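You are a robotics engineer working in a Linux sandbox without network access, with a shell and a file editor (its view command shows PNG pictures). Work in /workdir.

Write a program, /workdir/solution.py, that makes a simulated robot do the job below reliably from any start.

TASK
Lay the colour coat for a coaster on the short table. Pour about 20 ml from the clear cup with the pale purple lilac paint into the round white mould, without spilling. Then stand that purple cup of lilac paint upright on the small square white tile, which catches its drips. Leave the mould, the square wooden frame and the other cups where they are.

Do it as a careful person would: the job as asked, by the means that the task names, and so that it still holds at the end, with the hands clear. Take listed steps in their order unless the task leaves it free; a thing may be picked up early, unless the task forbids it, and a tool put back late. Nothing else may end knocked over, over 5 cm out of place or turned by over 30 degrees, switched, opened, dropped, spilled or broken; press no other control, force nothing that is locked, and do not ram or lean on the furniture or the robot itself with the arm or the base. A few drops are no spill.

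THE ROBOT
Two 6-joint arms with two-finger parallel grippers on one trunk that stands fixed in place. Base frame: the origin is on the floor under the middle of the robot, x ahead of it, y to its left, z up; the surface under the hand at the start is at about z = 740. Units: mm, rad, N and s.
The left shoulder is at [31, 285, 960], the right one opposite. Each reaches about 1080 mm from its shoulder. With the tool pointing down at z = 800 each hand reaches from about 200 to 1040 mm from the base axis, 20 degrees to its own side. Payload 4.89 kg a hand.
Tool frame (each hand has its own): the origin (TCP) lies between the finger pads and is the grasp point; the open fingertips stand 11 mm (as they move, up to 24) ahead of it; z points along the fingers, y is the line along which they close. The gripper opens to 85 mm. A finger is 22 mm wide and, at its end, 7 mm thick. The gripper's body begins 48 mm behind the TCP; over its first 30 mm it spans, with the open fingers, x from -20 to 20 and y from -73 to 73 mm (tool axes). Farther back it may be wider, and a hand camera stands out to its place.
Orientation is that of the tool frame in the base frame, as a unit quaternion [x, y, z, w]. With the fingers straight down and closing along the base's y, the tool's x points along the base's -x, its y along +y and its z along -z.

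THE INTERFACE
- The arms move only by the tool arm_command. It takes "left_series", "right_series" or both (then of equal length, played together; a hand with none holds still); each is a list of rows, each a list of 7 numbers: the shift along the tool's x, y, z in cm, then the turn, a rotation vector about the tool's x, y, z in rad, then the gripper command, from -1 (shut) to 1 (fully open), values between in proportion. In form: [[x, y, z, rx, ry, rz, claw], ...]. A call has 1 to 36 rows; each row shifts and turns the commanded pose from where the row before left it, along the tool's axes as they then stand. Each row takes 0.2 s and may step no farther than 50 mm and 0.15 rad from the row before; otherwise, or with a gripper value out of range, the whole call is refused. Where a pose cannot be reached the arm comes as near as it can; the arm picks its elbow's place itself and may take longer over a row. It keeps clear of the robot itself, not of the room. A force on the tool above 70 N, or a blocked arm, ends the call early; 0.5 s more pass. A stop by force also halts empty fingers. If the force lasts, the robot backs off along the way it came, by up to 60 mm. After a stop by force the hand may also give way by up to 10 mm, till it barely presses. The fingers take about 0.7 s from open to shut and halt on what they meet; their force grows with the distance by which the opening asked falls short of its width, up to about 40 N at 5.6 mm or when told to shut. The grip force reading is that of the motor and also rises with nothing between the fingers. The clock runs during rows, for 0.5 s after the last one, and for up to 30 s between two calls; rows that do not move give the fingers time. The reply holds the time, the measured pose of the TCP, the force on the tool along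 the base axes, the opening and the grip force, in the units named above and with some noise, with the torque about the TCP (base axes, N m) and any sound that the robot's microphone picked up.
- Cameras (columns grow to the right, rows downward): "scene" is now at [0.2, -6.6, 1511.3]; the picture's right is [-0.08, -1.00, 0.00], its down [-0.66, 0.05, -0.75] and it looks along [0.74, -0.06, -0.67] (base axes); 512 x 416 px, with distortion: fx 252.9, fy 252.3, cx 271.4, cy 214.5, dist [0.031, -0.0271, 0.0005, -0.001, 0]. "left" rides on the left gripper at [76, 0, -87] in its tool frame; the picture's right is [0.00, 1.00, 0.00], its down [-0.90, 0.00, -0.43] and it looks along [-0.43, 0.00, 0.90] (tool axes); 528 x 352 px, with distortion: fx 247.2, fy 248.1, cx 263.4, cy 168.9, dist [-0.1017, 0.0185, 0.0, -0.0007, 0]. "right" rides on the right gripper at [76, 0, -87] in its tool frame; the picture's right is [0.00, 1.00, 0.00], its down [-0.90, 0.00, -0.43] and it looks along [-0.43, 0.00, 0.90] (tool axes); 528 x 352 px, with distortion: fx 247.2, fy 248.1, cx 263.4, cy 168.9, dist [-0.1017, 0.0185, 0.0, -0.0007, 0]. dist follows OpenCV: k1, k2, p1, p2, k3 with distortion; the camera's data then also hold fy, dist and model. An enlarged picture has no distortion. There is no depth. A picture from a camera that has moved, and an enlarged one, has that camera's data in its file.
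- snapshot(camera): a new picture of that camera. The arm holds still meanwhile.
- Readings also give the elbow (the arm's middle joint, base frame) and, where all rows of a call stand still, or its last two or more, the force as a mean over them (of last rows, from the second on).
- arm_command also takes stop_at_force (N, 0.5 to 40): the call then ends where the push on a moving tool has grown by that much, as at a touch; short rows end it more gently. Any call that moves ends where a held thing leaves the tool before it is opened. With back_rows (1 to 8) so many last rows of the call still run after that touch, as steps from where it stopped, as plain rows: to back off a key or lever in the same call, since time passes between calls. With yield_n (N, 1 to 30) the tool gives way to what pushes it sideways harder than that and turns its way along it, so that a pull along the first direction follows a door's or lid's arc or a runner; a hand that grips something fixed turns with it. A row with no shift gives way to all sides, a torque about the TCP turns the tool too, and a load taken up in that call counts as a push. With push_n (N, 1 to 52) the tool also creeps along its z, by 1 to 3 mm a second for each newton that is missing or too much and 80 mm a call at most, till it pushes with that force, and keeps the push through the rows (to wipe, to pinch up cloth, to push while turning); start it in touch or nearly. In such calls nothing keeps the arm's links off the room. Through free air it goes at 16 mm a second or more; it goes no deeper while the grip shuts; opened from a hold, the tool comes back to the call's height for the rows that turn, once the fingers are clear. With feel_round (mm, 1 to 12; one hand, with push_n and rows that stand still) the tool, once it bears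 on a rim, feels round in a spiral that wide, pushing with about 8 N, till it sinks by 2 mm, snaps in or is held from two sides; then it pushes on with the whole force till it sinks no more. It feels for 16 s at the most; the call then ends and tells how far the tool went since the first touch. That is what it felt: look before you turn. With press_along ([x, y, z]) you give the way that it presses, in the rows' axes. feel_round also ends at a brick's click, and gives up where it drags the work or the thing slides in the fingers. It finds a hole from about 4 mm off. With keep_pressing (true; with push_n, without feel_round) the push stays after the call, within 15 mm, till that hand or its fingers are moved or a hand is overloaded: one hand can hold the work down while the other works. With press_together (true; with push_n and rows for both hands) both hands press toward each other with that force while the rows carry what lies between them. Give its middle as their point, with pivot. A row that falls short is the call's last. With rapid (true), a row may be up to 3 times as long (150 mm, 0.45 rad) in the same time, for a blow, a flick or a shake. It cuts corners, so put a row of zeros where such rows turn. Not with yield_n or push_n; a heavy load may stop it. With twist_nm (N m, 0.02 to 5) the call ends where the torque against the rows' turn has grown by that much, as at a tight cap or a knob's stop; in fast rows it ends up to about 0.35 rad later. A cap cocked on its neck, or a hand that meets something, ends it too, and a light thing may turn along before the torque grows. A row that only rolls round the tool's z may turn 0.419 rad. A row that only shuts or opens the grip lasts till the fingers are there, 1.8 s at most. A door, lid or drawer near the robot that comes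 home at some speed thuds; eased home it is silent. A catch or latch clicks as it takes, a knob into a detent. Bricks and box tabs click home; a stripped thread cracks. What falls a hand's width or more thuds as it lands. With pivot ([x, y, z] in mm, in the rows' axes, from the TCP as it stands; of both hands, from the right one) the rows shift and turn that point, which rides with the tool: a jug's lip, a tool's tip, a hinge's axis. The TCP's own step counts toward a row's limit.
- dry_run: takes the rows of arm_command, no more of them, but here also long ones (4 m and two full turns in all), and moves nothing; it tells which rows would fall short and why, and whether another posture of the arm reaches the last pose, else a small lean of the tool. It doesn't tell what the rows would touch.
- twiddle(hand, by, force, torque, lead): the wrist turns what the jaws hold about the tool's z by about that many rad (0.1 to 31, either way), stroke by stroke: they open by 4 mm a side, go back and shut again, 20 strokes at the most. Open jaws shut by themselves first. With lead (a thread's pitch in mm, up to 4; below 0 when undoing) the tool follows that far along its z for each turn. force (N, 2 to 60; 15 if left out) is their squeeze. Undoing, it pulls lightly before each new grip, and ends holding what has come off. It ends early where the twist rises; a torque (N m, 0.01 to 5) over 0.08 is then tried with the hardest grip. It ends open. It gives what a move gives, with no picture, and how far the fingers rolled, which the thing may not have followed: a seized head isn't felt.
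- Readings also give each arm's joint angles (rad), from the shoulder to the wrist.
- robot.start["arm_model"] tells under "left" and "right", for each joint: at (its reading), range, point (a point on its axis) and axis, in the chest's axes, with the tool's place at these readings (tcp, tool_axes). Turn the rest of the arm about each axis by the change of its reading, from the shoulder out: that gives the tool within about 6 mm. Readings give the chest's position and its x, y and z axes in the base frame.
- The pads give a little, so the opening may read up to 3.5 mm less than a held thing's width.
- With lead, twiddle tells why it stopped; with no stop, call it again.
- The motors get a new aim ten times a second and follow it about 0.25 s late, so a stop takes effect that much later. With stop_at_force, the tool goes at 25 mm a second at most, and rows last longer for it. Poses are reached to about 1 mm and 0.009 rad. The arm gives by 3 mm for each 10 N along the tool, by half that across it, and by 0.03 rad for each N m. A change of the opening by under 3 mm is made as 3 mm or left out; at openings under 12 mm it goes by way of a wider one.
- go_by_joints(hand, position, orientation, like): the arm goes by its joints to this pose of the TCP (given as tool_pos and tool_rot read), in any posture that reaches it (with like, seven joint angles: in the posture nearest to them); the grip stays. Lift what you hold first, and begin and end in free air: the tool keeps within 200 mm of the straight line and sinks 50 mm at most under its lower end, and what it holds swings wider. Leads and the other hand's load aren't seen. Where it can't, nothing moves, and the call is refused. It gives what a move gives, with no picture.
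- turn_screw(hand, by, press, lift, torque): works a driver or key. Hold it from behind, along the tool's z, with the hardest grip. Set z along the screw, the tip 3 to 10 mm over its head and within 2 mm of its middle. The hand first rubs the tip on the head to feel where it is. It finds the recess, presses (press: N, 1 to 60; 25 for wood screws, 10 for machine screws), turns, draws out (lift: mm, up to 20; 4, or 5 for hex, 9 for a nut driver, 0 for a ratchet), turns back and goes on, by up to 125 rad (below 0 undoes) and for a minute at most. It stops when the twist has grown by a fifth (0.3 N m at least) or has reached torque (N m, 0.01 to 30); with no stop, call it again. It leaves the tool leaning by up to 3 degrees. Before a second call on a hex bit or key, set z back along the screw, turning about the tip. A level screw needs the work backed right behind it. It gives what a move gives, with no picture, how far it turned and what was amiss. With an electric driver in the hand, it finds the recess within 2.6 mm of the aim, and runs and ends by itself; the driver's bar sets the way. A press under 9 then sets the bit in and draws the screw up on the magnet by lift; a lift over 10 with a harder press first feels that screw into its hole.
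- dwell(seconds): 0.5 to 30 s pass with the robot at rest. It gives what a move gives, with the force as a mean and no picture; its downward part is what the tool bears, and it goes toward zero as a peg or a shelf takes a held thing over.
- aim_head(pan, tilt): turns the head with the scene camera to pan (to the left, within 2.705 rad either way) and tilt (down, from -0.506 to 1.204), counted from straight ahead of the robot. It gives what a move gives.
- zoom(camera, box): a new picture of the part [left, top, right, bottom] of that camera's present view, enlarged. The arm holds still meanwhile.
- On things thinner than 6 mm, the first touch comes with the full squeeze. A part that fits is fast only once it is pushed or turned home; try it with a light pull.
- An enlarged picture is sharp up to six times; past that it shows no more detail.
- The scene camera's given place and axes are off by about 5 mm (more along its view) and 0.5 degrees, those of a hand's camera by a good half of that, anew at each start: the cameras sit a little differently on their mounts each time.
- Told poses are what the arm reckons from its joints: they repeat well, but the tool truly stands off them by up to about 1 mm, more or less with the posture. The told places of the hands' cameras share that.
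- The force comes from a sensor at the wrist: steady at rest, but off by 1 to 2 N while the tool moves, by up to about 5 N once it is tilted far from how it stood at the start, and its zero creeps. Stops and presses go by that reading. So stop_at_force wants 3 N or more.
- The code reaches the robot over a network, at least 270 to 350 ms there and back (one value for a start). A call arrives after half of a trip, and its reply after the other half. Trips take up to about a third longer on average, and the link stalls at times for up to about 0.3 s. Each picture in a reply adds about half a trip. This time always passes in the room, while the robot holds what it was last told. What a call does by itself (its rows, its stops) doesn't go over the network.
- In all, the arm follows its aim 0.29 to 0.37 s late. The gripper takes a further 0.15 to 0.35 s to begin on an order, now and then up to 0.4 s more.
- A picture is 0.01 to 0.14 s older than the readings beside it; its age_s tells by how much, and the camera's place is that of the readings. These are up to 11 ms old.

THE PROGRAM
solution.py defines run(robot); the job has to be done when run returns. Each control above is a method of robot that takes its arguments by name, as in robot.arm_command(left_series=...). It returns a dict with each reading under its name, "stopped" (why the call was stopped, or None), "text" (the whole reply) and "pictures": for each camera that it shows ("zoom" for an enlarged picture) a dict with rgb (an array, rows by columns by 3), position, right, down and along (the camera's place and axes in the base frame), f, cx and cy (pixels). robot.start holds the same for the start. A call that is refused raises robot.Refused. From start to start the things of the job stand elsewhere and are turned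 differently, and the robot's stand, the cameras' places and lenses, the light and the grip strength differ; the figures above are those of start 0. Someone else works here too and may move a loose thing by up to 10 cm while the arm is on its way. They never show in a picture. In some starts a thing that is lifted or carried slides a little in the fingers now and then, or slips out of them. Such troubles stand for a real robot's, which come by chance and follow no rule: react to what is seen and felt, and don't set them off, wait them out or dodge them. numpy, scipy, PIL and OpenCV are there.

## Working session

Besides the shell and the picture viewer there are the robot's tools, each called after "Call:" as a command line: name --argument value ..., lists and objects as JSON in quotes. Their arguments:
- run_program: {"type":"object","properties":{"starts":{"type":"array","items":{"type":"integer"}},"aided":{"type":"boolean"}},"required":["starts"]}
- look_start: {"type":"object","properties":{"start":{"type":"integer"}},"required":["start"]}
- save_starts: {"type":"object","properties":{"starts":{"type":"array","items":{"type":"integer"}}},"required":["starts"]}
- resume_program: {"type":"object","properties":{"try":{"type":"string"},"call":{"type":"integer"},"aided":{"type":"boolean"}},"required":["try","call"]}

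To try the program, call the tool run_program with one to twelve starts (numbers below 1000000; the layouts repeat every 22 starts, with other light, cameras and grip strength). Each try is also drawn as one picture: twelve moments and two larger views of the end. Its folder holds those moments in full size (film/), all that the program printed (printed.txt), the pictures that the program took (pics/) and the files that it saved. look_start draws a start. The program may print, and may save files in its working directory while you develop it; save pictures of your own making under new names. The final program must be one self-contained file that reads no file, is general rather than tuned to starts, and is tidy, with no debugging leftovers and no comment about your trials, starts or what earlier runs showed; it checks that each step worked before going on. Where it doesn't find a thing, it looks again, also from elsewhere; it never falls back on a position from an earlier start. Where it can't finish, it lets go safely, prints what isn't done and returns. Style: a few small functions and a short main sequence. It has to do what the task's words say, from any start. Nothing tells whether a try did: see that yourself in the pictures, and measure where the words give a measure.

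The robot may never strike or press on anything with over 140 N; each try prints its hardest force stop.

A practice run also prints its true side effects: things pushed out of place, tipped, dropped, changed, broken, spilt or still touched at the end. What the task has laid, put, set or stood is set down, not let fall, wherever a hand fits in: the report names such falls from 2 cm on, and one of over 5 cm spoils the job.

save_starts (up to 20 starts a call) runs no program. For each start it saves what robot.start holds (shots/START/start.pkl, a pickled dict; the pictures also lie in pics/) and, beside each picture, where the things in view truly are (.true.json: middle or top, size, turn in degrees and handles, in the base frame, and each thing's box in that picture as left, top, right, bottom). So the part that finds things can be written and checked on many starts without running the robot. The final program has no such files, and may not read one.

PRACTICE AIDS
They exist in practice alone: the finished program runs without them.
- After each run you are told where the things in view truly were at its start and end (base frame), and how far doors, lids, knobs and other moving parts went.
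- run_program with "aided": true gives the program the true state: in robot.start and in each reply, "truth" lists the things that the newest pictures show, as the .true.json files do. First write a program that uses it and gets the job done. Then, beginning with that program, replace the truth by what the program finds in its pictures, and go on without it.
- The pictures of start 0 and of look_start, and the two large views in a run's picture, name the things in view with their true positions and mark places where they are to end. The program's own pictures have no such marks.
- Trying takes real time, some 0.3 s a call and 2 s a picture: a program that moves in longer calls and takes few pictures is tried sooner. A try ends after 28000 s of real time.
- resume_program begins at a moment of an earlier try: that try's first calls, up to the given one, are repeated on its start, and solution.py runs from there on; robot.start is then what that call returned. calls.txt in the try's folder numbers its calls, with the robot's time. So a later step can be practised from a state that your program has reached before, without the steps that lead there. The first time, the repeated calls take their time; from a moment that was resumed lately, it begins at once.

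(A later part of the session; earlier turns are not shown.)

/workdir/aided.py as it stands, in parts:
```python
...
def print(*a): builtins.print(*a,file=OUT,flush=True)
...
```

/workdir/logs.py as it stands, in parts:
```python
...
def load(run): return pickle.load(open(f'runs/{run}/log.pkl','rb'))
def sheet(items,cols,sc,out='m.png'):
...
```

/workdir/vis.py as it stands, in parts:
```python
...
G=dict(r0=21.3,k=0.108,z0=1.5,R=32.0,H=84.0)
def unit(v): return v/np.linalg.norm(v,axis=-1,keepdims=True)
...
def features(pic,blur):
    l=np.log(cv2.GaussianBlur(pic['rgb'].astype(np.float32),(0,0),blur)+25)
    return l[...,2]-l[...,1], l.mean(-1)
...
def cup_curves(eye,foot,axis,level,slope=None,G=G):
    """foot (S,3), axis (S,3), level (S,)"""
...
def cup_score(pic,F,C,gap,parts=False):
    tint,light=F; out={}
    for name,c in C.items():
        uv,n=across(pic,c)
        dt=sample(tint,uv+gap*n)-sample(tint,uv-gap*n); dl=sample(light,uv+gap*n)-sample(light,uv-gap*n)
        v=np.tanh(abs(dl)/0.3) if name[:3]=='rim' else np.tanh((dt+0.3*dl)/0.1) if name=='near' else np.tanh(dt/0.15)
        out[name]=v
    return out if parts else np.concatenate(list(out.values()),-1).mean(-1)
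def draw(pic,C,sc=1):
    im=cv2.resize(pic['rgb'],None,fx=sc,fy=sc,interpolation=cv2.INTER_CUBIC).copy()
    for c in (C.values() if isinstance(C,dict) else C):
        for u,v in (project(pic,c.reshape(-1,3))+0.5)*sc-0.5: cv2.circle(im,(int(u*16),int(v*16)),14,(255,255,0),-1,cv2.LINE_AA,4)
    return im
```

```bash
cd /workdir && sed -i "s/^G=.*/G=dict(r0=21.6,k=0.106,z0=1.0,R=34.4,H=85.5,T=2.2)/" vis.py && cat > inhand.py <<'E'
from vis import *; from logs import *; import sys
np.set_printoptions(precision=1,suppress=True,linewidth=200,floatmode='fixed')
def vol(h): return np.pi/3/G['k']*((G['r0']+G['k']*(h-G['z0']))**3-G['r0']**3)/1000
R45=np.array([[-.7071,0,.7071],[0,1,0],[-.7071,0,-.7071]])
def fit(e,pics):
    p,R=e['pose']; B=R@R45.T
    Fs=[features(q,1.0) for q in pics]
    def curves(x,q):
        axis=unit(np.c_[x[3]/57.3,x[4]/57.3,1+0*x[4]])@B.T
        foot=p+x[:3].T@B.T-62*axis
        return cup_curves(q['position'],foot,axis,x[5],slope=unit(np.c_[x[6]/57.3,x[7]/57.3,1+0*x[4]])@B.T)
    def cost(x,gap):
        return -sum(cup_score(q,F,{k:v for k,v in curves(x,q).items() if (q['f']<400 or k[:3]!='rim')},gap*(1 if q['f']>400 else .6)) for q,F in zip(pics,Fs))/len(pics)
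    kw=dict(vectorized=True,updating='deferred',tol=0,polish=False,seed=0)
    r=differential_evolution(cost,[(-10,10),(-7,7),(-8,14),(-12,12),(-7,7),(8,36),(-10,10),(-10,10)],args=(5,),popsize=15,maxiter=100,**kw)
    r=differential_evolution(cost,[(v-w,v+w) for v,w in zip(r.x,[2,1,1.5,2,2,1,3,3])],args=(2,),popsize=10,maxiter=100,**kw)
    n=unit(np.r_[r.x[6:]/57.3,1])@B.T
    return r.x,-r.fun,np.degrees(np.arccos(n[2])),[draw(q,curves(r.x[:,None],q)) for q in pics]
if __name__=='__main__':
  it=[]
  for run in sys.argv[1:]:
    L={e['tag']:e for e in load(run)}; print(run)
    for t in ('gripped','lifted','level0','level1','level2','level3'):
        x,s,sl,ims=fit(L[t],[L[t]['pic'],L[t+'_z']['pic']])
        print(f'  {t:8s}',x[:5],f'h {x[5]:.2f} V {vol(x[5]):.1f} slope {sl:.1f} score {s:.2f}')
        if t=='level3': it+=[(run,i) for i in ims]
  sheet(it,4,0.8)
E
(python3 inhand.py 005_start1 005_start2 005_start9 005_start10 > a.txt &  python3 inhand.py 007_start1 007_start12 007_start11 007_start5 > b.txt; wait); cat a.txt b.txt
```

```text
005_start1
  gripped  [ 8.6 -1.5 -6.9 -0.1  0.0] h 28.28 V 45.6 slope 0.9 score 0.48
  lifted   [ 5.5 -2.2 -6.0 -2.6 -0.7] h 27.71 V 44.5 slope 0.7 score 0.53
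  level0   [ 5.3 -2.1 -5.8 -2.4 -0.8] h 27.64 V 44.4 slope 1.0 score 0.53
  level1   [ 9.8 -2.2 -2.8 -2.0  0.1] h 27.79 V 44.7 slope 1.4 score 0.49
  level2   [10.3 -1.9 -2.7 -1.7  0.2] h 26.13 V 41.6 slope 1.2 score 0.52
  level3   [ 6.9 -0.8 -3.0 -5.8  1.4] h 21.66 V 33.5 slope 0.6 score 0.54
005_start2
  gripped  [10.4  3.1 -6.3  0.2 -0.3] h 27.48 V 44.1 slope 0.8 score 0.53
  lifted   [ 7.6  2.2 -5.5 -2.5 -0.9] h 27.10 V 43.4 slope 0.3 score 0.58
  level0   [ 8.1  1.8 -2.9 -3.5 -1.3] h 27.72 V 44.5 slope 0.3 score 0.55
  level1   [ 8.4  4.0 -1.9 -2.0  1.6] h 26.67 V 42.6 slope 1.0 score 0.51
  level2   [11.6  3.3 -2.2 -1.9  0.7] h 24.23 V 38.1 slope 1.0 score 0.53
  level3   [ 10.2   2.4  -2.9 -10.9  -0.3] h 21.84 V 33.8 slope 1.3 score 0.44
005_start9
  gripped  [ 5.0 -0.6 -4.5 -2.3  0.8] h 26.81 V 42.8 slope 1.1 score 0.48
  lifted   [ 4.6 -0.7 -3.2  0.0  0.7] h 25.58 V 40.5 slope 1.1 score 0.50
  level0   [ 7.9 -1.5 -5.3  0.6  0.5] h 26.90 V 43.0 slope 1.7 score 0.57
  level1   [ 5.1 -1.1 -4.5 -2.3  0.4] h 26.41 V 42.1 slope 4.4 score 0.51
  level2   [ 2.7 -1.6 -2.1 -2.6 -0.0] h 21.66 V 33.5 slope 4.0 score 0.47
  level3   [ 2.4 -1.7 -3.4 -5.0 -0.2] h 18.77 V 28.4 slope 1.4 score 0.54
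005_start10
  gripped  [ 6.9 -0.7 -5.8 -1.6 -0.6] h 25.77 V 40.9 slope 1.4 score 0.49
  lifted   [ 4.7 -0.9 -2.5 -0.2 -0.1] h 23.97 V 37.6 slope 0.6 score 0.56
  level0   [ 7.4 -0.7 -5.6 -1.5 -0.2] h 25.48 V 40.4 slope 0.7 score 0.55
  level1   [ 6.7 -0.8 -3.9 -0.4 -0.5] h 24.67 V 38.9 slope 0.8 score 0.48
  level2   [ 7.9 -0.6 -2.0 -0.2 -0.2] h 20.28 V 31.0 slope 1.3 score 0.50
  level3   [12.0 -0.9  3.3  4.4 -0.1] h 12.90 V 18.5 slope 1.1 score 0.53
007_start1
  gripped  [ 5.6 -1.4 -4.0 -0.3 -0.0] h 27.10 V 43.4 slope 0.4 score 0.54
  lifted   [ 5.7 -1.5 -3.4 -0.4  0.0] h 27.14 V 43.4 slope 0.4 score 0.58
  level0   [ 5.2 -1.4 -5.1 -2.6  0.1] h 27.69 V 44.5 slope 0.4 score 0.60
  level1   [ 7.0 -2.5  0.1 -0.9  1.7] h 27.08 V 43.3 slope 0.4 score 0.51
  level2   [ 7.8 -2.2  2.0 -2.7  0.6] h 25.41 V 40.2 slope 0.4 score 0.52
  level3   [ 8.7 -1.9  2.4 -3.2  1.2] h 21.69 V 33.5 slope 1.7 score 0.50
007_start12
  gripped  [-2.5  2.0  2.4 -0.5 -0.7] h 23.65 V 37.0 slope 0.5 score 0.51
  lifted   [ 0.5  2.1 -0.0 -0.6 -0.5] h 26.74 V 42.7 slope 6.2 score 0.41
  level0   [-2.8  2.1  4.6  3.0 -0.1] h 23.41 V 36.6 slope 2.9 score 0.52
  level1   [-1.4  1.4  6.0  4.7 -0.6] h 23.47 V 36.7 slope 2.1 score 0.48
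  level2   [-0.5  1.5  7.8  1.1  1.5] h 17.12 V 25.5 slope 0.6 score 0.52
  level3   [-0.7  1.7  8.0  1.2  1.4] h 17.11 V 25.5 slope 1.0 score 0.54
007_start11
  gripped  [ 5.0  0.6 -2.6  0.4 -0.1] h 29.99 V 48.8 slope 0.5 score 0.54
  lifted   [ 2.9  0.5 -0.1 -0.1 -0.1] h 28.51 V 46.0 slope 0.5 score 0.53
  level0   [ 2.3 -0.2 -0.4 -0.0 -0.2] h 28.56 V 46.1 slope 0.3 score 0.53
  level1   [ 3.1  0.5 -0.3 -0.2 -0.1] h 28.31 V 45.6 slope 0.8 score 0.50
  level2   [ 2.8  0.4 -0.2 -0.2 -0.2] h 22.35 V 34.7 slope 0.4 score 0.53
  level3   [ 3.1  0.5 -0.4 -0.4 -0.3] h 19.07 V 28.9 slope 0.8 score 0.56
007_start5
  gripped  [-0.4 -3.6  3.1 -1.6 -0.5] h 30.66 V 50.1 slope 0.7 score 0.57
  lifted   [-0.5 -3.6  2.6 -1.7 -0.5] h 30.73 V 50.2 slope 0.5 score 0.53
  level0   [-1.2 -4.6  3.9 -0.1 -1.5] h 29.83 V 48.5 slope 0.8 score 0.50
  level1   [ 0.2 -4.2  4.3 -1.7 -0.4] h 29.46 V 47.8 slope 0.5 score 0.51
  level2   [ 0.1 -3.7  5.4  0.1 -0.0] h 24.34 V 38.3 slope 0.9 score 0.52
  level3   [ 0.6 -3.6  5.1 -0.0 -0.0] h 18.38 V 27.7 slope 0.5 score 0.58
```

```bash
cd /workdir && cat > vis.py <<'E'
import cv2, numpy as np
from scipy import ndimage
from scipy.optimize import differential_evolution
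from scipy.spatial.transform import Rotation
UP=np.array([0,0,1.])
TABLE_Z=740.
FLOOR_R,FLOOR_Z,TAPER=21.6,1.0,0.106
RIM_R,RIM_Z,RIM_T=34.4,85.5,2.2
MOULD_R,MOULD_H=54.0,24.0
TILE_HALF,TILE_H=50.,7.
def unit(v): return v/np.linalg.norm(v,axis=-1,keepdims=True)
def level_dir(a): return np.stack([np.cos(a),np.sin(a),0*a],-1)
def project(pic,pts):
    d=pts-pic['position']; depth=np.maximum(d@pic['along'],1.0)
    x,y=d@pic['right']/depth,d@pic['down']/depth
    k1,k2,p1,p2,_=pic.get('dist',np.zeros(5)); r2=np.minimum(x*x+y*y,2.5); s=1+k1*r2+k2*r2*r2
    x,y=x*s+2*p1*x*y+p2*(r2+2*x*x),y*s+2*p2*x*y+p1*(r2+2*y*y)
    return np.stack([pic['cx']+pic['f']*x,pic['cy']+pic.get('fy',pic['f'])*y],-1)
def sample(img,uv): return cv2.remap(img,uv.astype(np.float32),None,cv2.INTER_LINEAR,borderMode=cv2.BORDER_REPLICATE)
def prepare(pic,blur=0.9):
    l=np.log(cv2.GaussianBlur(pic['rgb'].astype(np.float32),(0,0),blur)+25)
    light=l.mean(-1); c=l-light[...,None]
    grey=(light>np.percentile(light,40))&(np.ptp(c,axis=-1)<0.2)
    c=c-np.median(c[grey],axis=0)
    r,g,b=np.moveaxis(c,-1,0)
    return dict(pic,light=light,tint=np.maximum(b-g,0.03),lilac=np.minimum(b-g,2.2*np.minimum(r-g,b-r)).clip(0),vivid=np.ptp(c,axis=-1),col=c)
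def step(pic,name,curve,gap):
    uv=project(pic,curve); n=unit(np.gradient(uv,axis=-2)+1e-9)[...,::-1]*[gap,-gap]
    return sample(pic[name],uv+n)-sample(pic[name],uv-n)
def cup_curves(eye,foot,axis,level,n=UP):
    r0=FLOOR_R-TAPER*FLOOR_Z; k=TAPER
    to=eye-foot; high=(to*axis).sum(-1,keepdims=True); flat=to-high*axis
    e1=unit(flat); e2=np.cross(axis,e1)
    a=np.arccos(np.clip((r0+k*high)/np.linalg.norm(flat,axis=-1,keepdims=True),-1,0.9))
    def wall(phi,z,r=None):
        r=r0+k*z if r is None else r
        return foot[:,None]+(z+0*phi)[...,None]*axis[:,None]+(r*np.cos(phi))[...,None]*e1[:,None]+(r*np.sin(phi))[...,None]*e2[:,None]
    def top(phi):
        m=((e1*n).sum(-1,keepdims=True)*np.cos(phi)+(e2*n).sum(-1,keepdims=True)*np.sin(phi))/(axis*n).sum(-1,keepdims=True)
        return (level[:,None]-m*r0)/(1+k*m)
    s=np.linspace(-1,1,32); u=np.linspace(0.08,0.92,10); z0=FLOOR_Z
    near=a*s*0.95; far=np.pi+(np.pi-a)*s
    return dict(base=wall(near,z0),s1=wall(a+0*u,z0+(top(a)-z0)*u),far=wall(far,top(far)),s2=wall(-a+0*u,z0+(top(-a)-z0)*u[::-1]),
                near=wall(near,top(near)),rimtop=wall(-near,RIM_Z,RIM_R),rimlow=wall(near,RIM_Z-RIM_T,RIM_R),rimfar=wall(far,RIM_Z-RIM_T*(high<RIM_Z),RIM_R))
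def draw(pic,C,sc=1):
    im=cv2.resize(pic['rgb'],None,fx=sc,fy=sc,interpolation=cv2.INTER_CUBIC).copy()
    for c in (C.values() if isinstance(C,dict) else C):
        for u,v in (project(pic,c.reshape(-1,3))+0.5)*sc-0.5: cv2.circle(im,(int(u*16),int(v*16)),10,(255,255,0),-1,cv2.LINE_AA,4)
    return im
E
cat > inhand.py <<'E'
from vis import *; from logs import *; import sys,time
np.set_printoptions(precision=1,suppress=True,linewidth=200,floatmode='fixed')
def vol(h): return np.pi/3/TAPER*((FLOOR_R+TAPER*(h-FLOOR_Z))**3-FLOOR_R**3)/1000
R45=np.array([[-.7071,0,.7071],[0,1,0],[-.7071,0,-.7071]])
def paint_score(q,C,gap):
    v=[np.tanh(step(q,'tint',C[k],gap)/0.12) for k in ('base','s1','far','s2')]
    v.append(np.tanh((step(q,'tint',C['near'],gap)+0.3*step(q,'light',C['near'],gap))/0.1))
    return np.concatenate(v,-1).mean(-1)
def rim_score(q,C,gap):
    up=np.tanh(step(q,'light',C['rimtop'],gap).clip(0)/.3); lo=np.tanh(step(q,'light',C['rimlow'],gap).clip(0)/.3)
    far=np.tanh(-step(q,'light',C['rimfar'],gap).clip(None,0)/.3)
    return (up+lo+far).mean(-1)/3
def fit(e,whole,close,seed=0):
    p,R=e['pose']; B=R@R45.T
    whole,close=prepare(whole),prepare(close)
    def curves(x):
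        axis=unit(np.c_[x[3]/57.3,x[4]/57.3,1+0*x[4]])@B.T
        foot=p+x[:3].T@B.T-62*axis
        return cup_curves(close['position'],foot,axis,x[5])
    def cost(x,gap):
        C=curves(x); return -(paint_score(close,C,gap)*0.7+0.3*rim_score(whole,C,gap*.6))
    kw=dict(vectorized=True,updating='deferred',tol=0,polish=False,seed=seed,recombination=0.95,mutation=(0.4,0.9),strategy='randtobest1bin')
    r=differential_evolution(cost,[(-12,14),(-7,7),(-8,14),(-12,12),(-7,7),(8,36)],args=(5,),popsize=25,maxiter=70,**kw)
    r=differential_evolution(cost,[(v-w,v+w) for v,w in zip(r.x,[3,1.5,3,3,2,2])],args=(2,),popsize=20,maxiter=70,**kw)
    C=curves(r.x[:,None])
    return r.x,paint_score(close,C,2)[0],rim_score(whole,C,1.2)[0],[draw(q,C) for q in (whole,close)]
if __name__=='__main__':
  it=[]
  for run in sys.argv[1:]:
    L={e['tag']:e for e in load(run)}; print(run)
    for t in ('gripped','lifted','level0','level1','level2','level3'):
        t0=time.time(); x,s,sl,ims=fit(L[t],L[t]['pic'],L[t+'_z']['pic'])
        print(f'  {t:8s}',x[:5],f'h {x[5]:.2f} V {vol(x[5]):.1f} paint {s:.2f} rim {sl:.2f} {time.time()-t0:.1f}s')
        if t=='level3': it+=[(run,i) for i in ims]
  sheet(it,4,0.8)
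E
export OMP_NUM_THREADS=1; (python3 inhand.py 005_start1 005_start2 005_start9 005_start10 > a.txt &  python3 inhand.py 007_start1 007_start12 007_start11 007_start5 > b.txt; wait); paste a.txt b.txt | expand -t 85
```

```text
005_start1                                                                           007_start1
  gripped  [ 8.5 -1.5 -4.0  0.9 -0.1] h 25.65 V 40.7 paint 0.37 rim 0.67 0.8s          gripped  [ 6.2 -1.3 -4.1  0.2 -0.0] h 27.09 V 43.4 paint 0.55 rim 0.65 0.8s
  lifted   [ 9.9 -1.3 -4.1  1.1  0.1] h 24.95 V 39.4 paint 0.27 rim 0.67 0.8s          lifted   [ 6.9 -1.4 -3.6  0.4 -0.1] h 26.83 V 42.9 paint 0.35 rim 0.65 0.8s
  level0   [ 0.4 -2.2 -5.1 -7.6 -0.6] h 27.63 V 44.3 paint 0.43 rim 0.38 0.8s          level0   [ 5.9 -1.4 -4.0  0.2  0.1] h 26.96 V 43.1 paint 0.53 rim 0.68 0.8s
  level1   [ 7.9 -0.8 -3.2 -5.3  2.4] h 28.03 V 45.1 paint 0.39 rim 0.49 0.8s          level1   [ 6.3 -3.4 -2.3 -6.7  0.1] h 28.43 V 45.9 paint 0.46 rim 0.36 0.8s
  level2   [ 7.5 -2.6 -0.7 -1.4  0.1] h 25.24 V 39.9 paint 0.38 rim 0.54 0.8s          level2   [ 8.6 -2.3  1.8 -2.0  0.6] h 25.44 V 40.3 paint 0.47 rim 0.50 0.8s
  level3   [ 7.5 -0.8 -3.2 -5.4  1.6] h 21.74 V 33.6 paint 0.45 rim 0.42 0.8s          level3   [ 9.5 -2.1  2.3 -2.6  0.9] h 21.17 V 32.6 paint 0.38 rim 0.51 0.8s
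005_start2                                                                           007_start12
  gripped  [ 7.7  2.4 -4.1  0.7 -0.5] h 26.47 V 42.2 paint 0.48 rim 0.57 0.8s          gripped  [-1.9  2.0  2.4  0.0 -0.6] h 23.42 V 36.6 paint 0.38 rim 0.56 0.7s
  lifted   [11.4  3.1 -3.6  1.0 -0.1] h 24.49 V 38.6 paint 0.32 rim 0.64 0.8s          lifted   [13.9  6.3  6.7 -1.0  2.4] h 9.88 V 13.6 paint 0.15 rim 0.38 0.8s
  level0   [ 7.9  2.2 -0.4  1.0  0.1] h 26.12 V 41.5 paint 0.47 rim 0.54 0.8s          level0   [-2.3  2.0  4.5  3.6 -0.1] h 22.51 V 35.0 paint 0.33 rim 0.46 0.8s
  level1   [ 8.1  2.6 -0.4  1.0  0.4] h 25.85 V 41.1 paint 0.43 rim 0.53 0.8s          level1   [-1.0  1.5  6.0  5.0 -0.4] h 23.91 V 37.5 paint 0.31 rim 0.45 0.8s
  level2   [11.7  3.7 -0.7  1.9  2.0] h 23.50 V 36.8 paint 0.45 rim 0.40 0.8s          level2   [0.3 1.1 7.6 2.0 1.0] h 17.10 V 25.5 paint 0.42 rim 0.41 0.8s
  level3   [11.4  5.3 -1.5 -6.7  3.3] h 20.90 V 32.1 paint 0.35 rim 0.32 0.8s          level3   [-0.2  1.6  7.9  1.8  1.3] h 17.01 V 25.4 paint 0.40 rim 0.42 0.8s
005_start9                                                                           007_start11
  gripped  [ 2.4 -1.0 -1.1  0.4  1.2] h 25.13 V 39.7 paint 0.46 rim 0.50 0.8s          gripped  [ 2.9  0.6 -0.6  0.8  0.1] h 28.82 V 46.6 paint 0.58 rim 0.52 0.8s
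  lifted   [ 2.3 -0.8 -1.4  0.6  1.4] h 24.88 V 39.3 paint 0.42 rim 0.49 0.8s          lifted   [ 3.9  0.4 -0.4  0.8 -0.1] h 28.54 V 46.1 paint 0.54 rim 0.51 0.8s
  level0   [ 4.1 -1.3 -1.7  2.1  1.5] h 25.10 V 39.7 paint 0.43 rim 0.39 0.8s          level0   [ 3.1 -0.3 -0.5  0.8 -0.2] h 28.56 V 46.1 paint 0.50 rim 0.57 0.8s
  level1   [ 7.9 -1.8 -6.7 -2.4 -0.5] h 25.53 V 40.5 paint 0.39 rim 0.22 0.8s          level1   [ 3.8  0.3 -0.5  0.6 -0.2] h 28.33 V 45.7 paint 0.41 rim 0.56 0.8s
  level2   [ 7.2 -0.5 -5.9 -3.0  1.2] h 24.46 V 38.5 paint 0.37 rim 0.19 0.8s          level2   [ 3.4  0.2 -0.3  0.4 -0.2] h 22.39 V 34.8 paint 0.44 rim 0.55 0.8s
  level3   [ 4.1 -1.0 -1.5  1.3  1.7] h 18.32 V 27.6 paint 0.36 rim 0.40 0.8s          level3   [ 3.7  0.2 -0.5  0.2 -0.4] h 19.19 V 29.1 paint 0.45 rim 0.56 0.8s
005_start10                                                                          007_start5
  gripped  [ 3.7 -1.3 -2.7  0.4 -0.3] h 24.55 V 38.7 paint 0.47 rim 0.49 0.8s          gripped  [-0.0 -3.9  4.0  0.8 -0.8] h 29.98 V 48.8 paint 0.60 rim 0.53 0.8s
  lifted   [ 5.1 -1.5 -2.5  0.6  0.3] h 23.95 V 37.6 paint 0.39 rim 0.49 0.8s          lifted   [-0.1 -3.7  3.5  0.7 -0.7] h 29.86 V 48.6 paint 0.53 rim 0.46 0.8s
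  level0   [ 4.7 -1.1 -2.6  0.6  0.2] h 24.02 V 37.7 paint 0.44 rim 0.54 0.8s          level0   [-0.5 -3.9  3.8  0.6 -0.4] h 29.85 V 48.6 paint 0.44 rim 0.58 0.8s
  level1   [ 5.0 -1.0 -2.5  0.5  0.1] h 24.19 V 38.0 paint 0.36 rim 0.54 0.8s          level1   [ 0.7 -4.2  4.2 -1.0 -0.1] h 29.39 V 47.7 paint 0.45 rim 0.57 0.8s
  level2   [ 7.6 -1.0 -0.7  2.5 -0.1] h 19.97 V 30.5 paint 0.37 rim 0.53 0.8s          level2   [ 0.8 -3.7  5.3  0.9 -0.1] h 24.42 V 38.4 paint 0.43 rim 0.58 0.8s
  level3   [15.2 -1.3  2.2  8.0 -0.2] h 13.61 V 19.6 paint 0.36 rim 0.54 0.8s          level3   [ 1.3 -3.6  5.1  0.7 -0.1] h 18.43 V 27.8 paint 0.49 rim 0.58 0.8s
```

```bash
cd /workdir && ls && cat solution.py && cat vis.py && cat inhand.py && cat logs.py && cat kin.py
```

```text
a.txt
aided.py
b.txt
calib.py
creep.sh
dump.py
exphead.py
feas.py
inhand.py
kin.py
logs.py
m.png
m2.png
mont.py
pics
r0.png
runs
sheet.py
shots
solution.py
start0
vis.py
import numpy as np, cv2, pickle
from scipy.spatial.transform import Rotation as Rot
np.set_printoptions(precision=2,suppress=True,linewidth=200)
UP=np.array([0,0,1.]); A=np.radians(45)
def hv(psi): return np.array([np.cos(psi),np.sin(psi),0])
def ori(psi,a=A):
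    z=hv(psi)*np.cos(a)-UP*np.sin(a); y=hv(psi+np.pi/2)
    return np.c_[np.cross(y,z),y,z]
S={}; LOG=[]
import builtins
OUT=open('out.txt','w')
def print(*a): builtins.print(*a,file=OUT,flush=True)
def pose(h): return np.array(S['r'][h+'_tool_pos']),Rot.from_quat(S['r'][h+'_tool_rot']).as_matrix()
def rows_of(h,poses,claw):
    p0,R0=pose(h); rows=[]
    for p,R in poses:
        rows.append([float(x) for x in [*(R0.T@(p-p0)/10),*Rot.from_matrix(R0.T@R).as_rotvec(),claw]]); p0,R0=p,R
    return rows
def path(robot,h,poses,claw,**kw):
    rows=rows_of(h,poses,claw)
    for i in range(0,len(rows),36):
        S['r']=robot.arm_command(**{h+'_series':rows[i:i+36]},**kw)
    p,R=pose(h); print('  err',p-poses[-1][0],np.degrees(Rot.from_matrix(R@poses[-1][1].T).as_rotvec()),S['r']['stopped'],S['r'][h+'_opening'],S['r'][h+'_finger_force'])
def line(h,p,R,step,turn):
    p0,R0=pose(h); rv=Rot.from_matrix(R0.T@R).as_rotvec()
    n=int(max(2,np.ceil(1.57*np.linalg.norm(p-p0)/step),np.ceil(1.57*np.linalg.norm(rv)/turn)))
    return [(p0+(p-p0)*s,R0@Rot.from_rotvec(rv*s).as_matrix()) for s in (1-np.cos(np.linspace(0,np.pi,n+1)[1:]))/2]
def move(robot,h,p,R,claw,step=45,turn=0.13,**kw): path(robot,h,line(h,p,R,step,turn),claw,**kw)
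def proj(pic,P):
    d=np.array(P)-pic['position']; x=d@pic['right']/(d@pic['along']); y=d@pic['down']/(d@pic['along'])
    k=pic.get('dist',[0]*5); r2=x*x+y*y; s=1+k[0]*r2+k[1]*r2*r2
    return np.array([pic['cx']+pic['f']*x*s,pic['cy']+pic.get('fy',pic['f'])*y*s])
TR={}
def note(tag,r,cam,h):
    LOG.append(dict(tag=tag,pic=r['pictures'][cam],truth=r['truth'],pose=pose(h),hand=h,time=S['r']['time'],opening=S['r'][h+'_opening']))
    for t in r['truth']:
        k={'coaster mold':'mould','ceramic tile':'tile'}.get(t['name'])
        if t is r['truth'][0] and t['name']=='paint cup' and ('cup' not in TR or abs(t['yaw']-TR['yaw'])<400): k='cup'
        if k:
            c=np.array(t['centre'])
            if k in TR and np.linalg.norm(TR[k]-c)>8 and (k!='cup' or not S.get('held')): print('MOVED',k,TR[k],c,tag)
            TR[k]=c
            if k=='cup': TR['yaw']=t['yaw']; TR['cupt']=t
def snap(robot,tag,cam,h):
    r=robot.snapshot(camera=cam); note(tag,r,cam,h); return r['pictures'][cam]
def zoomed(robot,tag,cam,h,pic,P,w):
    u,v=proj(pic,P); H,W=pic['rgb'].shape[:2]; k=W/H
    u=np.clip(u,w*k,W-w*k); v=np.clip(v,w,H-w)
    note(tag,robot.zoom(camera=cam,box=[float(x) for x in (u-w*k,v-w,u+w*k,v+w)]),'zoom',h)
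def look(robot,tag,h,P,w):
    pic=snap(robot,tag,h,h); zoomed(robot,tag+'_z',h,h,pic,P,w)
J={'left':np.array([60,420.]),'right':np.array([60,-420.])}
def bearing(h,p): d=p[:2]-J[h]; return np.arctan2(d[1],d[0])
def run(robot):
    try: job(robot)
    finally: pickle.dump(LOG,open('log.pkl','wb'))
def job(robot):
    S['r']=robot.start
    note('start',robot.start,'scene','left')
    for h,sg in (('left',1),('right',-1)): move(robot,h,np.array([550,sg*460,1050.]),ori(0,np.pi/2),1)
    S['r']=robot.aim_head(pan=-0.06,tilt=0.73)
    pic=snap(robot,'scene','scene','left')
    zoomed(robot,'survey','scene','left',pic,(820,-60,740),85)
    zoomed(robot,'survey_tile','scene','left',pic,TR['tile'],36)
    zoomed(robot,'survey_cup','scene','left',pic,TR['cup'],36)
    d={h:np.linalg.norm(TR['tile'][:2]-J[h]) for h in J}; h='left' if d['left']<1060 else 'right'; sg=1 if h=='right' else -1
    print(h,d,TR)
    for back in (140,70,0):
        for _ in range(3):
            c=TR['cup'].copy(); g=np.r_[c[:2],802]; psi=bearing(h,g); R=ori(psi)
            move(robot,h,g-R[:,2]*back,R,1)
            look(robot,f'pre{back}',h,np.r_[c[:2],775],{140:55,70:70,0:130}[back])
            if np.linalg.norm(TR['cup']-c)<4: break
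            if back<140: move(robot,h,g-R[:,2]*140,R,1)
    cl=58.5/42.5-1
    S['r']=robot.arm_command(**{h+'_series':[[0,0,0,0,0,0,cl]]*4}); S['held']=True
    look(robot,'gripped',h,g-UP*45,62)
    move(robot,h,g+UP*50,R,cl,step=15)
    look(robot,'lifted',h,g+UP*5,62); print(TR['cupt'])
    M=np.r_[TR['mould'][:2],764]; b=bearing(h,M)
    gm=M+UP*(62+28)
    move(robot,h,gm-hv(b)*60,ori(b),cl,step=25,turn=0.08)
    snap(robot,'mould',h,h)
    M=np.r_[TR['mould'][:2],764]; gm=M+UP*(62+28)
    move(robot,h,gm,ori(b),cl,step=25,turn=0.08)
    look(robot,'level0',h,gm-UP*45,62); print(TR['cupt'])
    d=b+sg*np.pi/2; pd=hv(d); ax=np.cross(UP,pd); R0=ori(d-sg*np.radians(45))
    def P(th):
        t=np.radians(th); Q=Rot.from_rotvec(ax*t).as_matrix()
        lip=M+pd*2+[0,0,14+max(85*np.cos(t)-10*np.sin(t),18)]
        return lip-Q@(pd*32+[0,0,23]),Q@R0
    for k,t in enumerate((60,71,74)):
        move(robot,h,*P(0),cl,step=15,turn=0.1)
        path(robot,h,[P(x) for x in np.r_[np.arange(4,t-8,4),np.arange(t-8,t+.1,1)]],cl)
        S['r']=robot.dwell(seconds=8)
        snap(robot,f'tilt{k+1}',h,h); print(TR['cupt'],S['r'][h+'_joint angles'])
        path(robot,h,[P(x) for x in np.linspace(t,0,22)[1:]],cl)
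        move(robot,h,gm,ori(b),cl,step=15,turn=0.1)
        S['r']=robot.dwell(seconds=3)
        look(robot,f'level{k+1}',h,gm-UP*45,62); print(TR['cupt'])
    for back,up in ((70,50),(0,15)):
        for _ in range(3):
            T=TR['tile'].copy(); g=np.r_[T[:2],747+62]; psi=bearing(h,g)
            move(robot,h,g-hv(psi)*back+UP*up,ori(psi),cl,step=25,turn=0.08)
            snap(robot,f'tile{back}',h,h)
            if np.linalg.norm(TR['tile']-T)<4: break
    print(S['r'][h+'_joint angles'])
    p,R=pose(h)
    path(robot,h,[(p-UP*z,R) for z in np.arange(2,30,2)],cl,stop_at_force=4)
    print('down at',pose(h)[0],S['r'][h+'_ft_force'])
    S['r']=robot.arm_command(**{h+'_series':[[0,0,0,0,0,0,1]]*4})
    p,R=pose(h)
    move(robot,h,p-R[:,2]*120,R,1,step=25)
    look(robot,'placed',h,np.r_[T[:2],770],80)
    move(robot,h,np.array([550,-sg*460,1050.]),ori(0,np.pi/2),1)
    zoomed(robot,'end_mould','scene',h,pic,M,35)
import cv2, numpy as np
from scipy import ndimage
from scipy.optimize import differential_evolution
from scipy.spatial.transform import Rotation
UP=np.array([0,0,1.])
TABLE_Z=740.
FLOOR_R,FLOOR_Z,TAPER=21.6,1.0,0.106
RIM_R,RIM_Z,RIM_T=34.4,85.5,2.2
MOULD_R,MOULD_H=54.0,24.0
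TILE_HALF,TILE_H=50.,7.
def unit(v): return v/np.linalg.norm(v,axis=-1,keepdims=True)
def level_dir(a): return np.stack([np.cos(a),np.sin(a),0*a],-1)
def project(pic,pts):
    d=pts-pic['position']; depth=np.maximum(d@pic['along'],1.0)
    x,y=d@pic['right']/depth,d@pic['down']/depth
    k1,k2,p1,p2,_=pic.get('dist',np.zeros(5)); r2=np.minimum(x*x+y*y,2.5); s=1+k1*r2+k2*r2*r2
    x,y=x*s+2*p1*x*y+p2*(r2+2*x*x),y*s+2*p2*x*y+p1*(r2+2*y*y)
    return np.stack([pic['cx']+pic['f']*x,pic['cy']+pic.get('fy',pic['f'])*y],-1)
def sample(img,uv): return cv2.remap(img,uv.astype(np.float32),None,cv2.INTER_LINEAR,borderMode=cv2.BORDER_REPLICATE)
def prepare(pic,blur=0.9):
    l=np.log(cv2.GaussianBlur(pic['rgb'].astype(np.float32),(0,0),blur)+25)
    light=l.mean(-1); c=l-light[...,None]
    grey=(light>np.percentile(light,40))&(np.ptp(c,axis=-1)<0.2)
    c=c-np.median(c[grey],axis=0)
    r,g,b=np.moveaxis(c,-1,0)
    return dict(pic,light=light,tint=np.maximum(b-g,0.03),lilac=np.minimum(b-g,2.2*np.minimum(r-g,b-r)).clip(0),vivid=np.ptp(c,axis=-1),col=c)
def step(pic,name,curve,gap):
    uv=project(pic,curve); n=unit(np.gradient(uv,axis=-2)+1e-9)[...,::-1]*[gap,-gap]
    return sample(pic[name],uv+n)-sample(pic[name],uv-n)
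def cup_curves(eye,foot,axis,level,n=UP):
    r0=FLOOR_R-TAPER*FLOOR_Z; k=TAPER
    to=eye-foot; high=(to*axis).sum(-1,keepdims=True); flat=to-high*axis
    e1=unit(flat); e2=np.cross(axis,e1)
    a=np.arccos(np.clip((r0+k*high)/np.linalg.norm(flat,axis=-1,keepdims=True),-1,0.9))
    def wall(phi,z,r=None):
        r=r0+k*z if r is None else r
        return foot[:,None]+(z+0*phi)[...,None]*axis[:,None]+(r*np.cos(phi))[...,None]*e1[:,None]+(r*np.sin(phi))[...,None]*e2[:,None]
    def top(phi):
        m=((e1*n).sum(-1,keepdims=True)*np.cos(phi)+(e2*n).sum(-1,keepdims=True)*np.sin(phi))/(axis*n).sum(-1,keepdims=True)
        return (level[:,None]-m*r0)/(1+k*m)
    s=np.linspace(-1,1,32); u=np.linspace(0.08,0.92,10); z0=FLOOR_Z
    near=a*s*0.95; far=np.pi+(np.pi-a)*s
    return dict(base=wall(near,z0),s1=wall(a+0*u,z0+(top(a)-z0)*u),far=wall(far,top(far)),s2=wall(-a+0*u,z0+(top(-a)-z0)*u[::-1]),
                near=wall(near,top(near)),rimtop=wall(-near,RIM_Z,RIM_R),rimlow=wall(near,RIM_Z-RIM_T,RIM_R),rimfar=wall(far,RIM_Z-RIM_T*(high<RIM_Z),RIM_R))
def draw(pic,C,sc=1):
    im=cv2.resize(pic['rgb'],None,fx=sc,fy=sc,interpolation=cv2.INTER_CUBIC).copy()
    for c in (C.values() if isinstance(C,dict) else C):
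        for u,v in (project(pic,c.reshape(-1,3))+0.5)*sc-0.5: cv2.circle(im,(int(u*16),int(v*16)),10,(255,255,0),-1,cv2.LINE_AA,4)
    return im
from vis import *; from logs import *; import sys,time
np.set_printoptions(precision=1,suppress=True,linewidth=200,floatmode='fixed')
def vol(h): return np.pi/3/TAPER*((FLOOR_R+TAPER*(h-FLOOR_Z))**3-FLOOR_R**3)/1000
R45=np.array([[-.7071,0,.7071],[0,1,0],[-.7071,0,-.7071]])
def paint_score(q,C,gap):
    v=[np.tanh(step(q,'tint',C[k],gap)/0.12) for k in ('base','s1','far','s2')]
    v.append(np.tanh((step(q,'tint',C['near'],gap)+0.3*step(q,'light',C['near'],gap))/0.1))
    return np.concatenate(v,-1).mean(-1)
def rim_score(q,C,gap):
    up=np.tanh(step(q,'light',C['rimtop'],gap).clip(0)/.3); lo=np.tanh(step(q,'light',C['rimlow'],gap).clip(0)/.3)
    far=np.tanh(-step(q,'light',C['rimfar'],gap).clip(None,0)/.3)
    return (up+lo+far).mean(-1)/3
def fit(e,whole,close,seed=0):
    p,R=e['pose']; B=R@R45.T
    whole,close=prepare(whole),prepare(close)
    def curves(x):
        axis=unit(np.c_[x[3]/57.3,x[4]/57.3,1+0*x[4]])@B.T
        foot=p+x[:3].T@B.T-62*axis
        return cup_curves(close['position'],foot,axis,x[5])
    def cost(x,gap):
        C=curves(x); return -(paint_score(close,C,gap)*0.7+0.3*rim_score(whole,C,gap*.6))
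    kw=dict(vectorized=True,updating='deferred',tol=0,polish=False,seed=seed,recombination=0.95,mutation=(0.4,0.9),strategy='randtobest1bin')
    r=differential_evolution(cost,[(-12,14),(-7,7),(-8,14),(-12,12),(-7,7),(8,36)],args=(5,),popsize=25,maxiter=70,**kw)
    r=differential_evolution(cost,[(v-w,v+w) for v,w in zip(r.x,[3,1.5,3,3,2,2])],args=(2,),popsize=20,maxiter=70,**kw)
    C=curves(r.x[:,None])
    return r.x,paint_score(close,C,2)[0],rim_score(whole,C,1.2)[0],[draw(q,C) for q in (whole,close)]
if __name__=='__main__':
  it=[]
  for run in sys.argv[1:]:
    L={e['tag']:e for e in load(run)}; print(run)
    for t in ('gripped','lifted','level0','level1','level2','level3'):
        t0=time.time(); x,s,sl,ims=fit(L[t],L[t]['pic'],L[t+'_z']['pic'])
        print(f'  {t:8s}',x[:5],f'h {x[5]:.2f} V {vol(x[5]):.1f} paint {s:.2f} rim {sl:.2f} {time.time()-t0:.1f}s')
        if t=='level3': it+=[(run,i) for i in ims]
  sheet(it,4,0.8)
import pickle,numpy as np,cv2,glob
def load(run): return pickle.load(open(f'runs/{run}/log.pkl','rb'))
def sheet(items,cols,sc,out='m.png'):
    ims=[]
    for lab,im in items:
        im=cv2.resize(np.ascontiguousarray(im[:,:,::-1] if im.ndim==3 else np.dstack([im]*3)),None,fx=sc,fy=sc,interpolation=cv2.INTER_AREA if sc<1 else cv2.INTER_CUBIC)
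        cv2.putText(im,str(lab),(3,14),0,0.45,(0,0,0),3); cv2.putText(im,str(lab),(3,14),0,0.45,(0,255,255),1); ims.append(im)
    H=max(i.shape[0] for i in ims); W=max(i.shape[1] for i in ims)
    ims=[np.pad(i,((0,H-i.shape[0]),(0,W-i.shape[1]),(0,0))) for i in ims]
    while len(ims)%cols: ims.append(ims[0]*0)
    cv2.imwrite(out,np.vstack([np.hstack(ims[i:i+cols]) for i in range(0,len(ims),cols)]))
import pickle,json,numpy as np
from scipy.spatial.transform import Rotation as Rot
from scipy.optimize import least_squares
d=pickle.load(open('shots/0/start.pkl','rb'))
AM=d['arm_model']
def fk(h,q,pts=False):
    m=AM[h]; R=np.eye(3); t=np.zeros(3); P=[]
    for i in range(7):
        ax=np.array(m['axis'][i]); p=np.array(m['point'][i])
        P.append(R@p+t+[0,0,960])
        if not ax.any(): continue
        r=Rot.from_rotvec(ax/np.linalg.norm(ax)*(q[i]-m['at'][i])).as_matrix()
        t=R@(p-r@p)+t; R=R@r
    out=(R@np.array(m['tcp'])+t+[0,0,960], R@np.array(m['tool_axes']).T)
    return out+(P,) if pts else out
def ik(h,p,R,q0=None):
    m=AM[h]; q0=np.array(m['at'] if q0 is None else q0); idx=[0,1,3,4,5,6]
    lo=np.array(m['range'])[idx,0]; hi=np.array(m['range'])[idx,1]
    def f(x):
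        q=np.zeros(7); q[idx]=x; pp,RR=fk(h,q)
        return np.r_[pp-p,300*Rot.from_matrix(RR@R.T).as_rotvec()]
    r=least_squares(f,np.clip(q0[idx],lo+1e-4,hi-1e-4),bounds=(lo,hi),max_nfev=60)
    q=np.zeros(7); q[idx]=r.x
    return q,np.linalg.norm(r.fun)
def ori(psi,a):
    z=np.array([np.cos(a)*np.cos(psi),np.cos(a)*np.sin(psi),-np.sin(a)]); y=np.array([-np.sin(psi),np.cos(psi),0])
    return np.c_[np.cross(y,z),y,z]
def truth(s):
    T={}
    for c in ['scene','left','right']:
        for t in json.load(open(f'shots/{s}/pics/000_{c}.true.json'))['things']:
            T.setdefault(t['name'],[])
            if t['centre'] not in T[t['name']]: T[t['name']].append(t['centre'])
    return T
if __name__=='__main__':
    np.set_printoptions(precision=2,suppress=True,linewidth=200)
    for a in (35,40,45,50,55):
      for dpsi in (-10,0,10,20,30):
        # max reach of right hand along a bearing
        b=np.radians(22); lo,hi=900,1150
        for _ in range(8):
            r=(lo+hi)/2
            p=np.array([60+r*np.cos(b),-420+r*np.sin(b),810])
            q,e=ik('right',p,ori(b+np.radians(dpsi),np.radians(a)))
            if e<0.3: lo=r; qq=q
            else: hi=r
        print(a,dpsi,round(lo),qq,np.array(fk('right',qq,True)[2])[3:,2])
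```

```bash
cd /workdir && cat > v1.py <<'E'
from logs import *
it=[]
for run in ['007_start1','007_start3','007_start5','007_start10','007_start11','007_start12']:
    L={e['tag']:e for e in load(run)}
    it+=[(run+' whole',L['level0']['pic']['rgb']),(run+' z0',L['level0_z']['pic']['rgb']),(run+' z3',L['level3_z']['pic']['rgb'])]
    print([ (L[t]['pic']['rgb'].shape,round(L[t]['pic']['f'])) for t in ('level0','level0_z','survey')])
sheet(it,3,0.9)
E
python3 v1.py
```

```text
[((352, 528, 3), 247), ((354, 528, 3), 684), ((416, 512, 3), 606)]
[((352, 528, 3), 247), ((354, 528, 3), 683), ((416, 512, 3), 582)]
[((352, 528, 3), 247), ((354, 528, 3), 684), ((416, 512, 3), 579)]
[((352, 528, 3), 247), ((354, 528, 3), 684), ((416, 512, 3), 630)]
[((352, 528, 3), 247), ((354, 528, 3), 684), ((416, 512, 3), 693)]
[((352, 528, 3), 247), ((354, 528, 3), 683), ((416, 512, 3), 600)]
```

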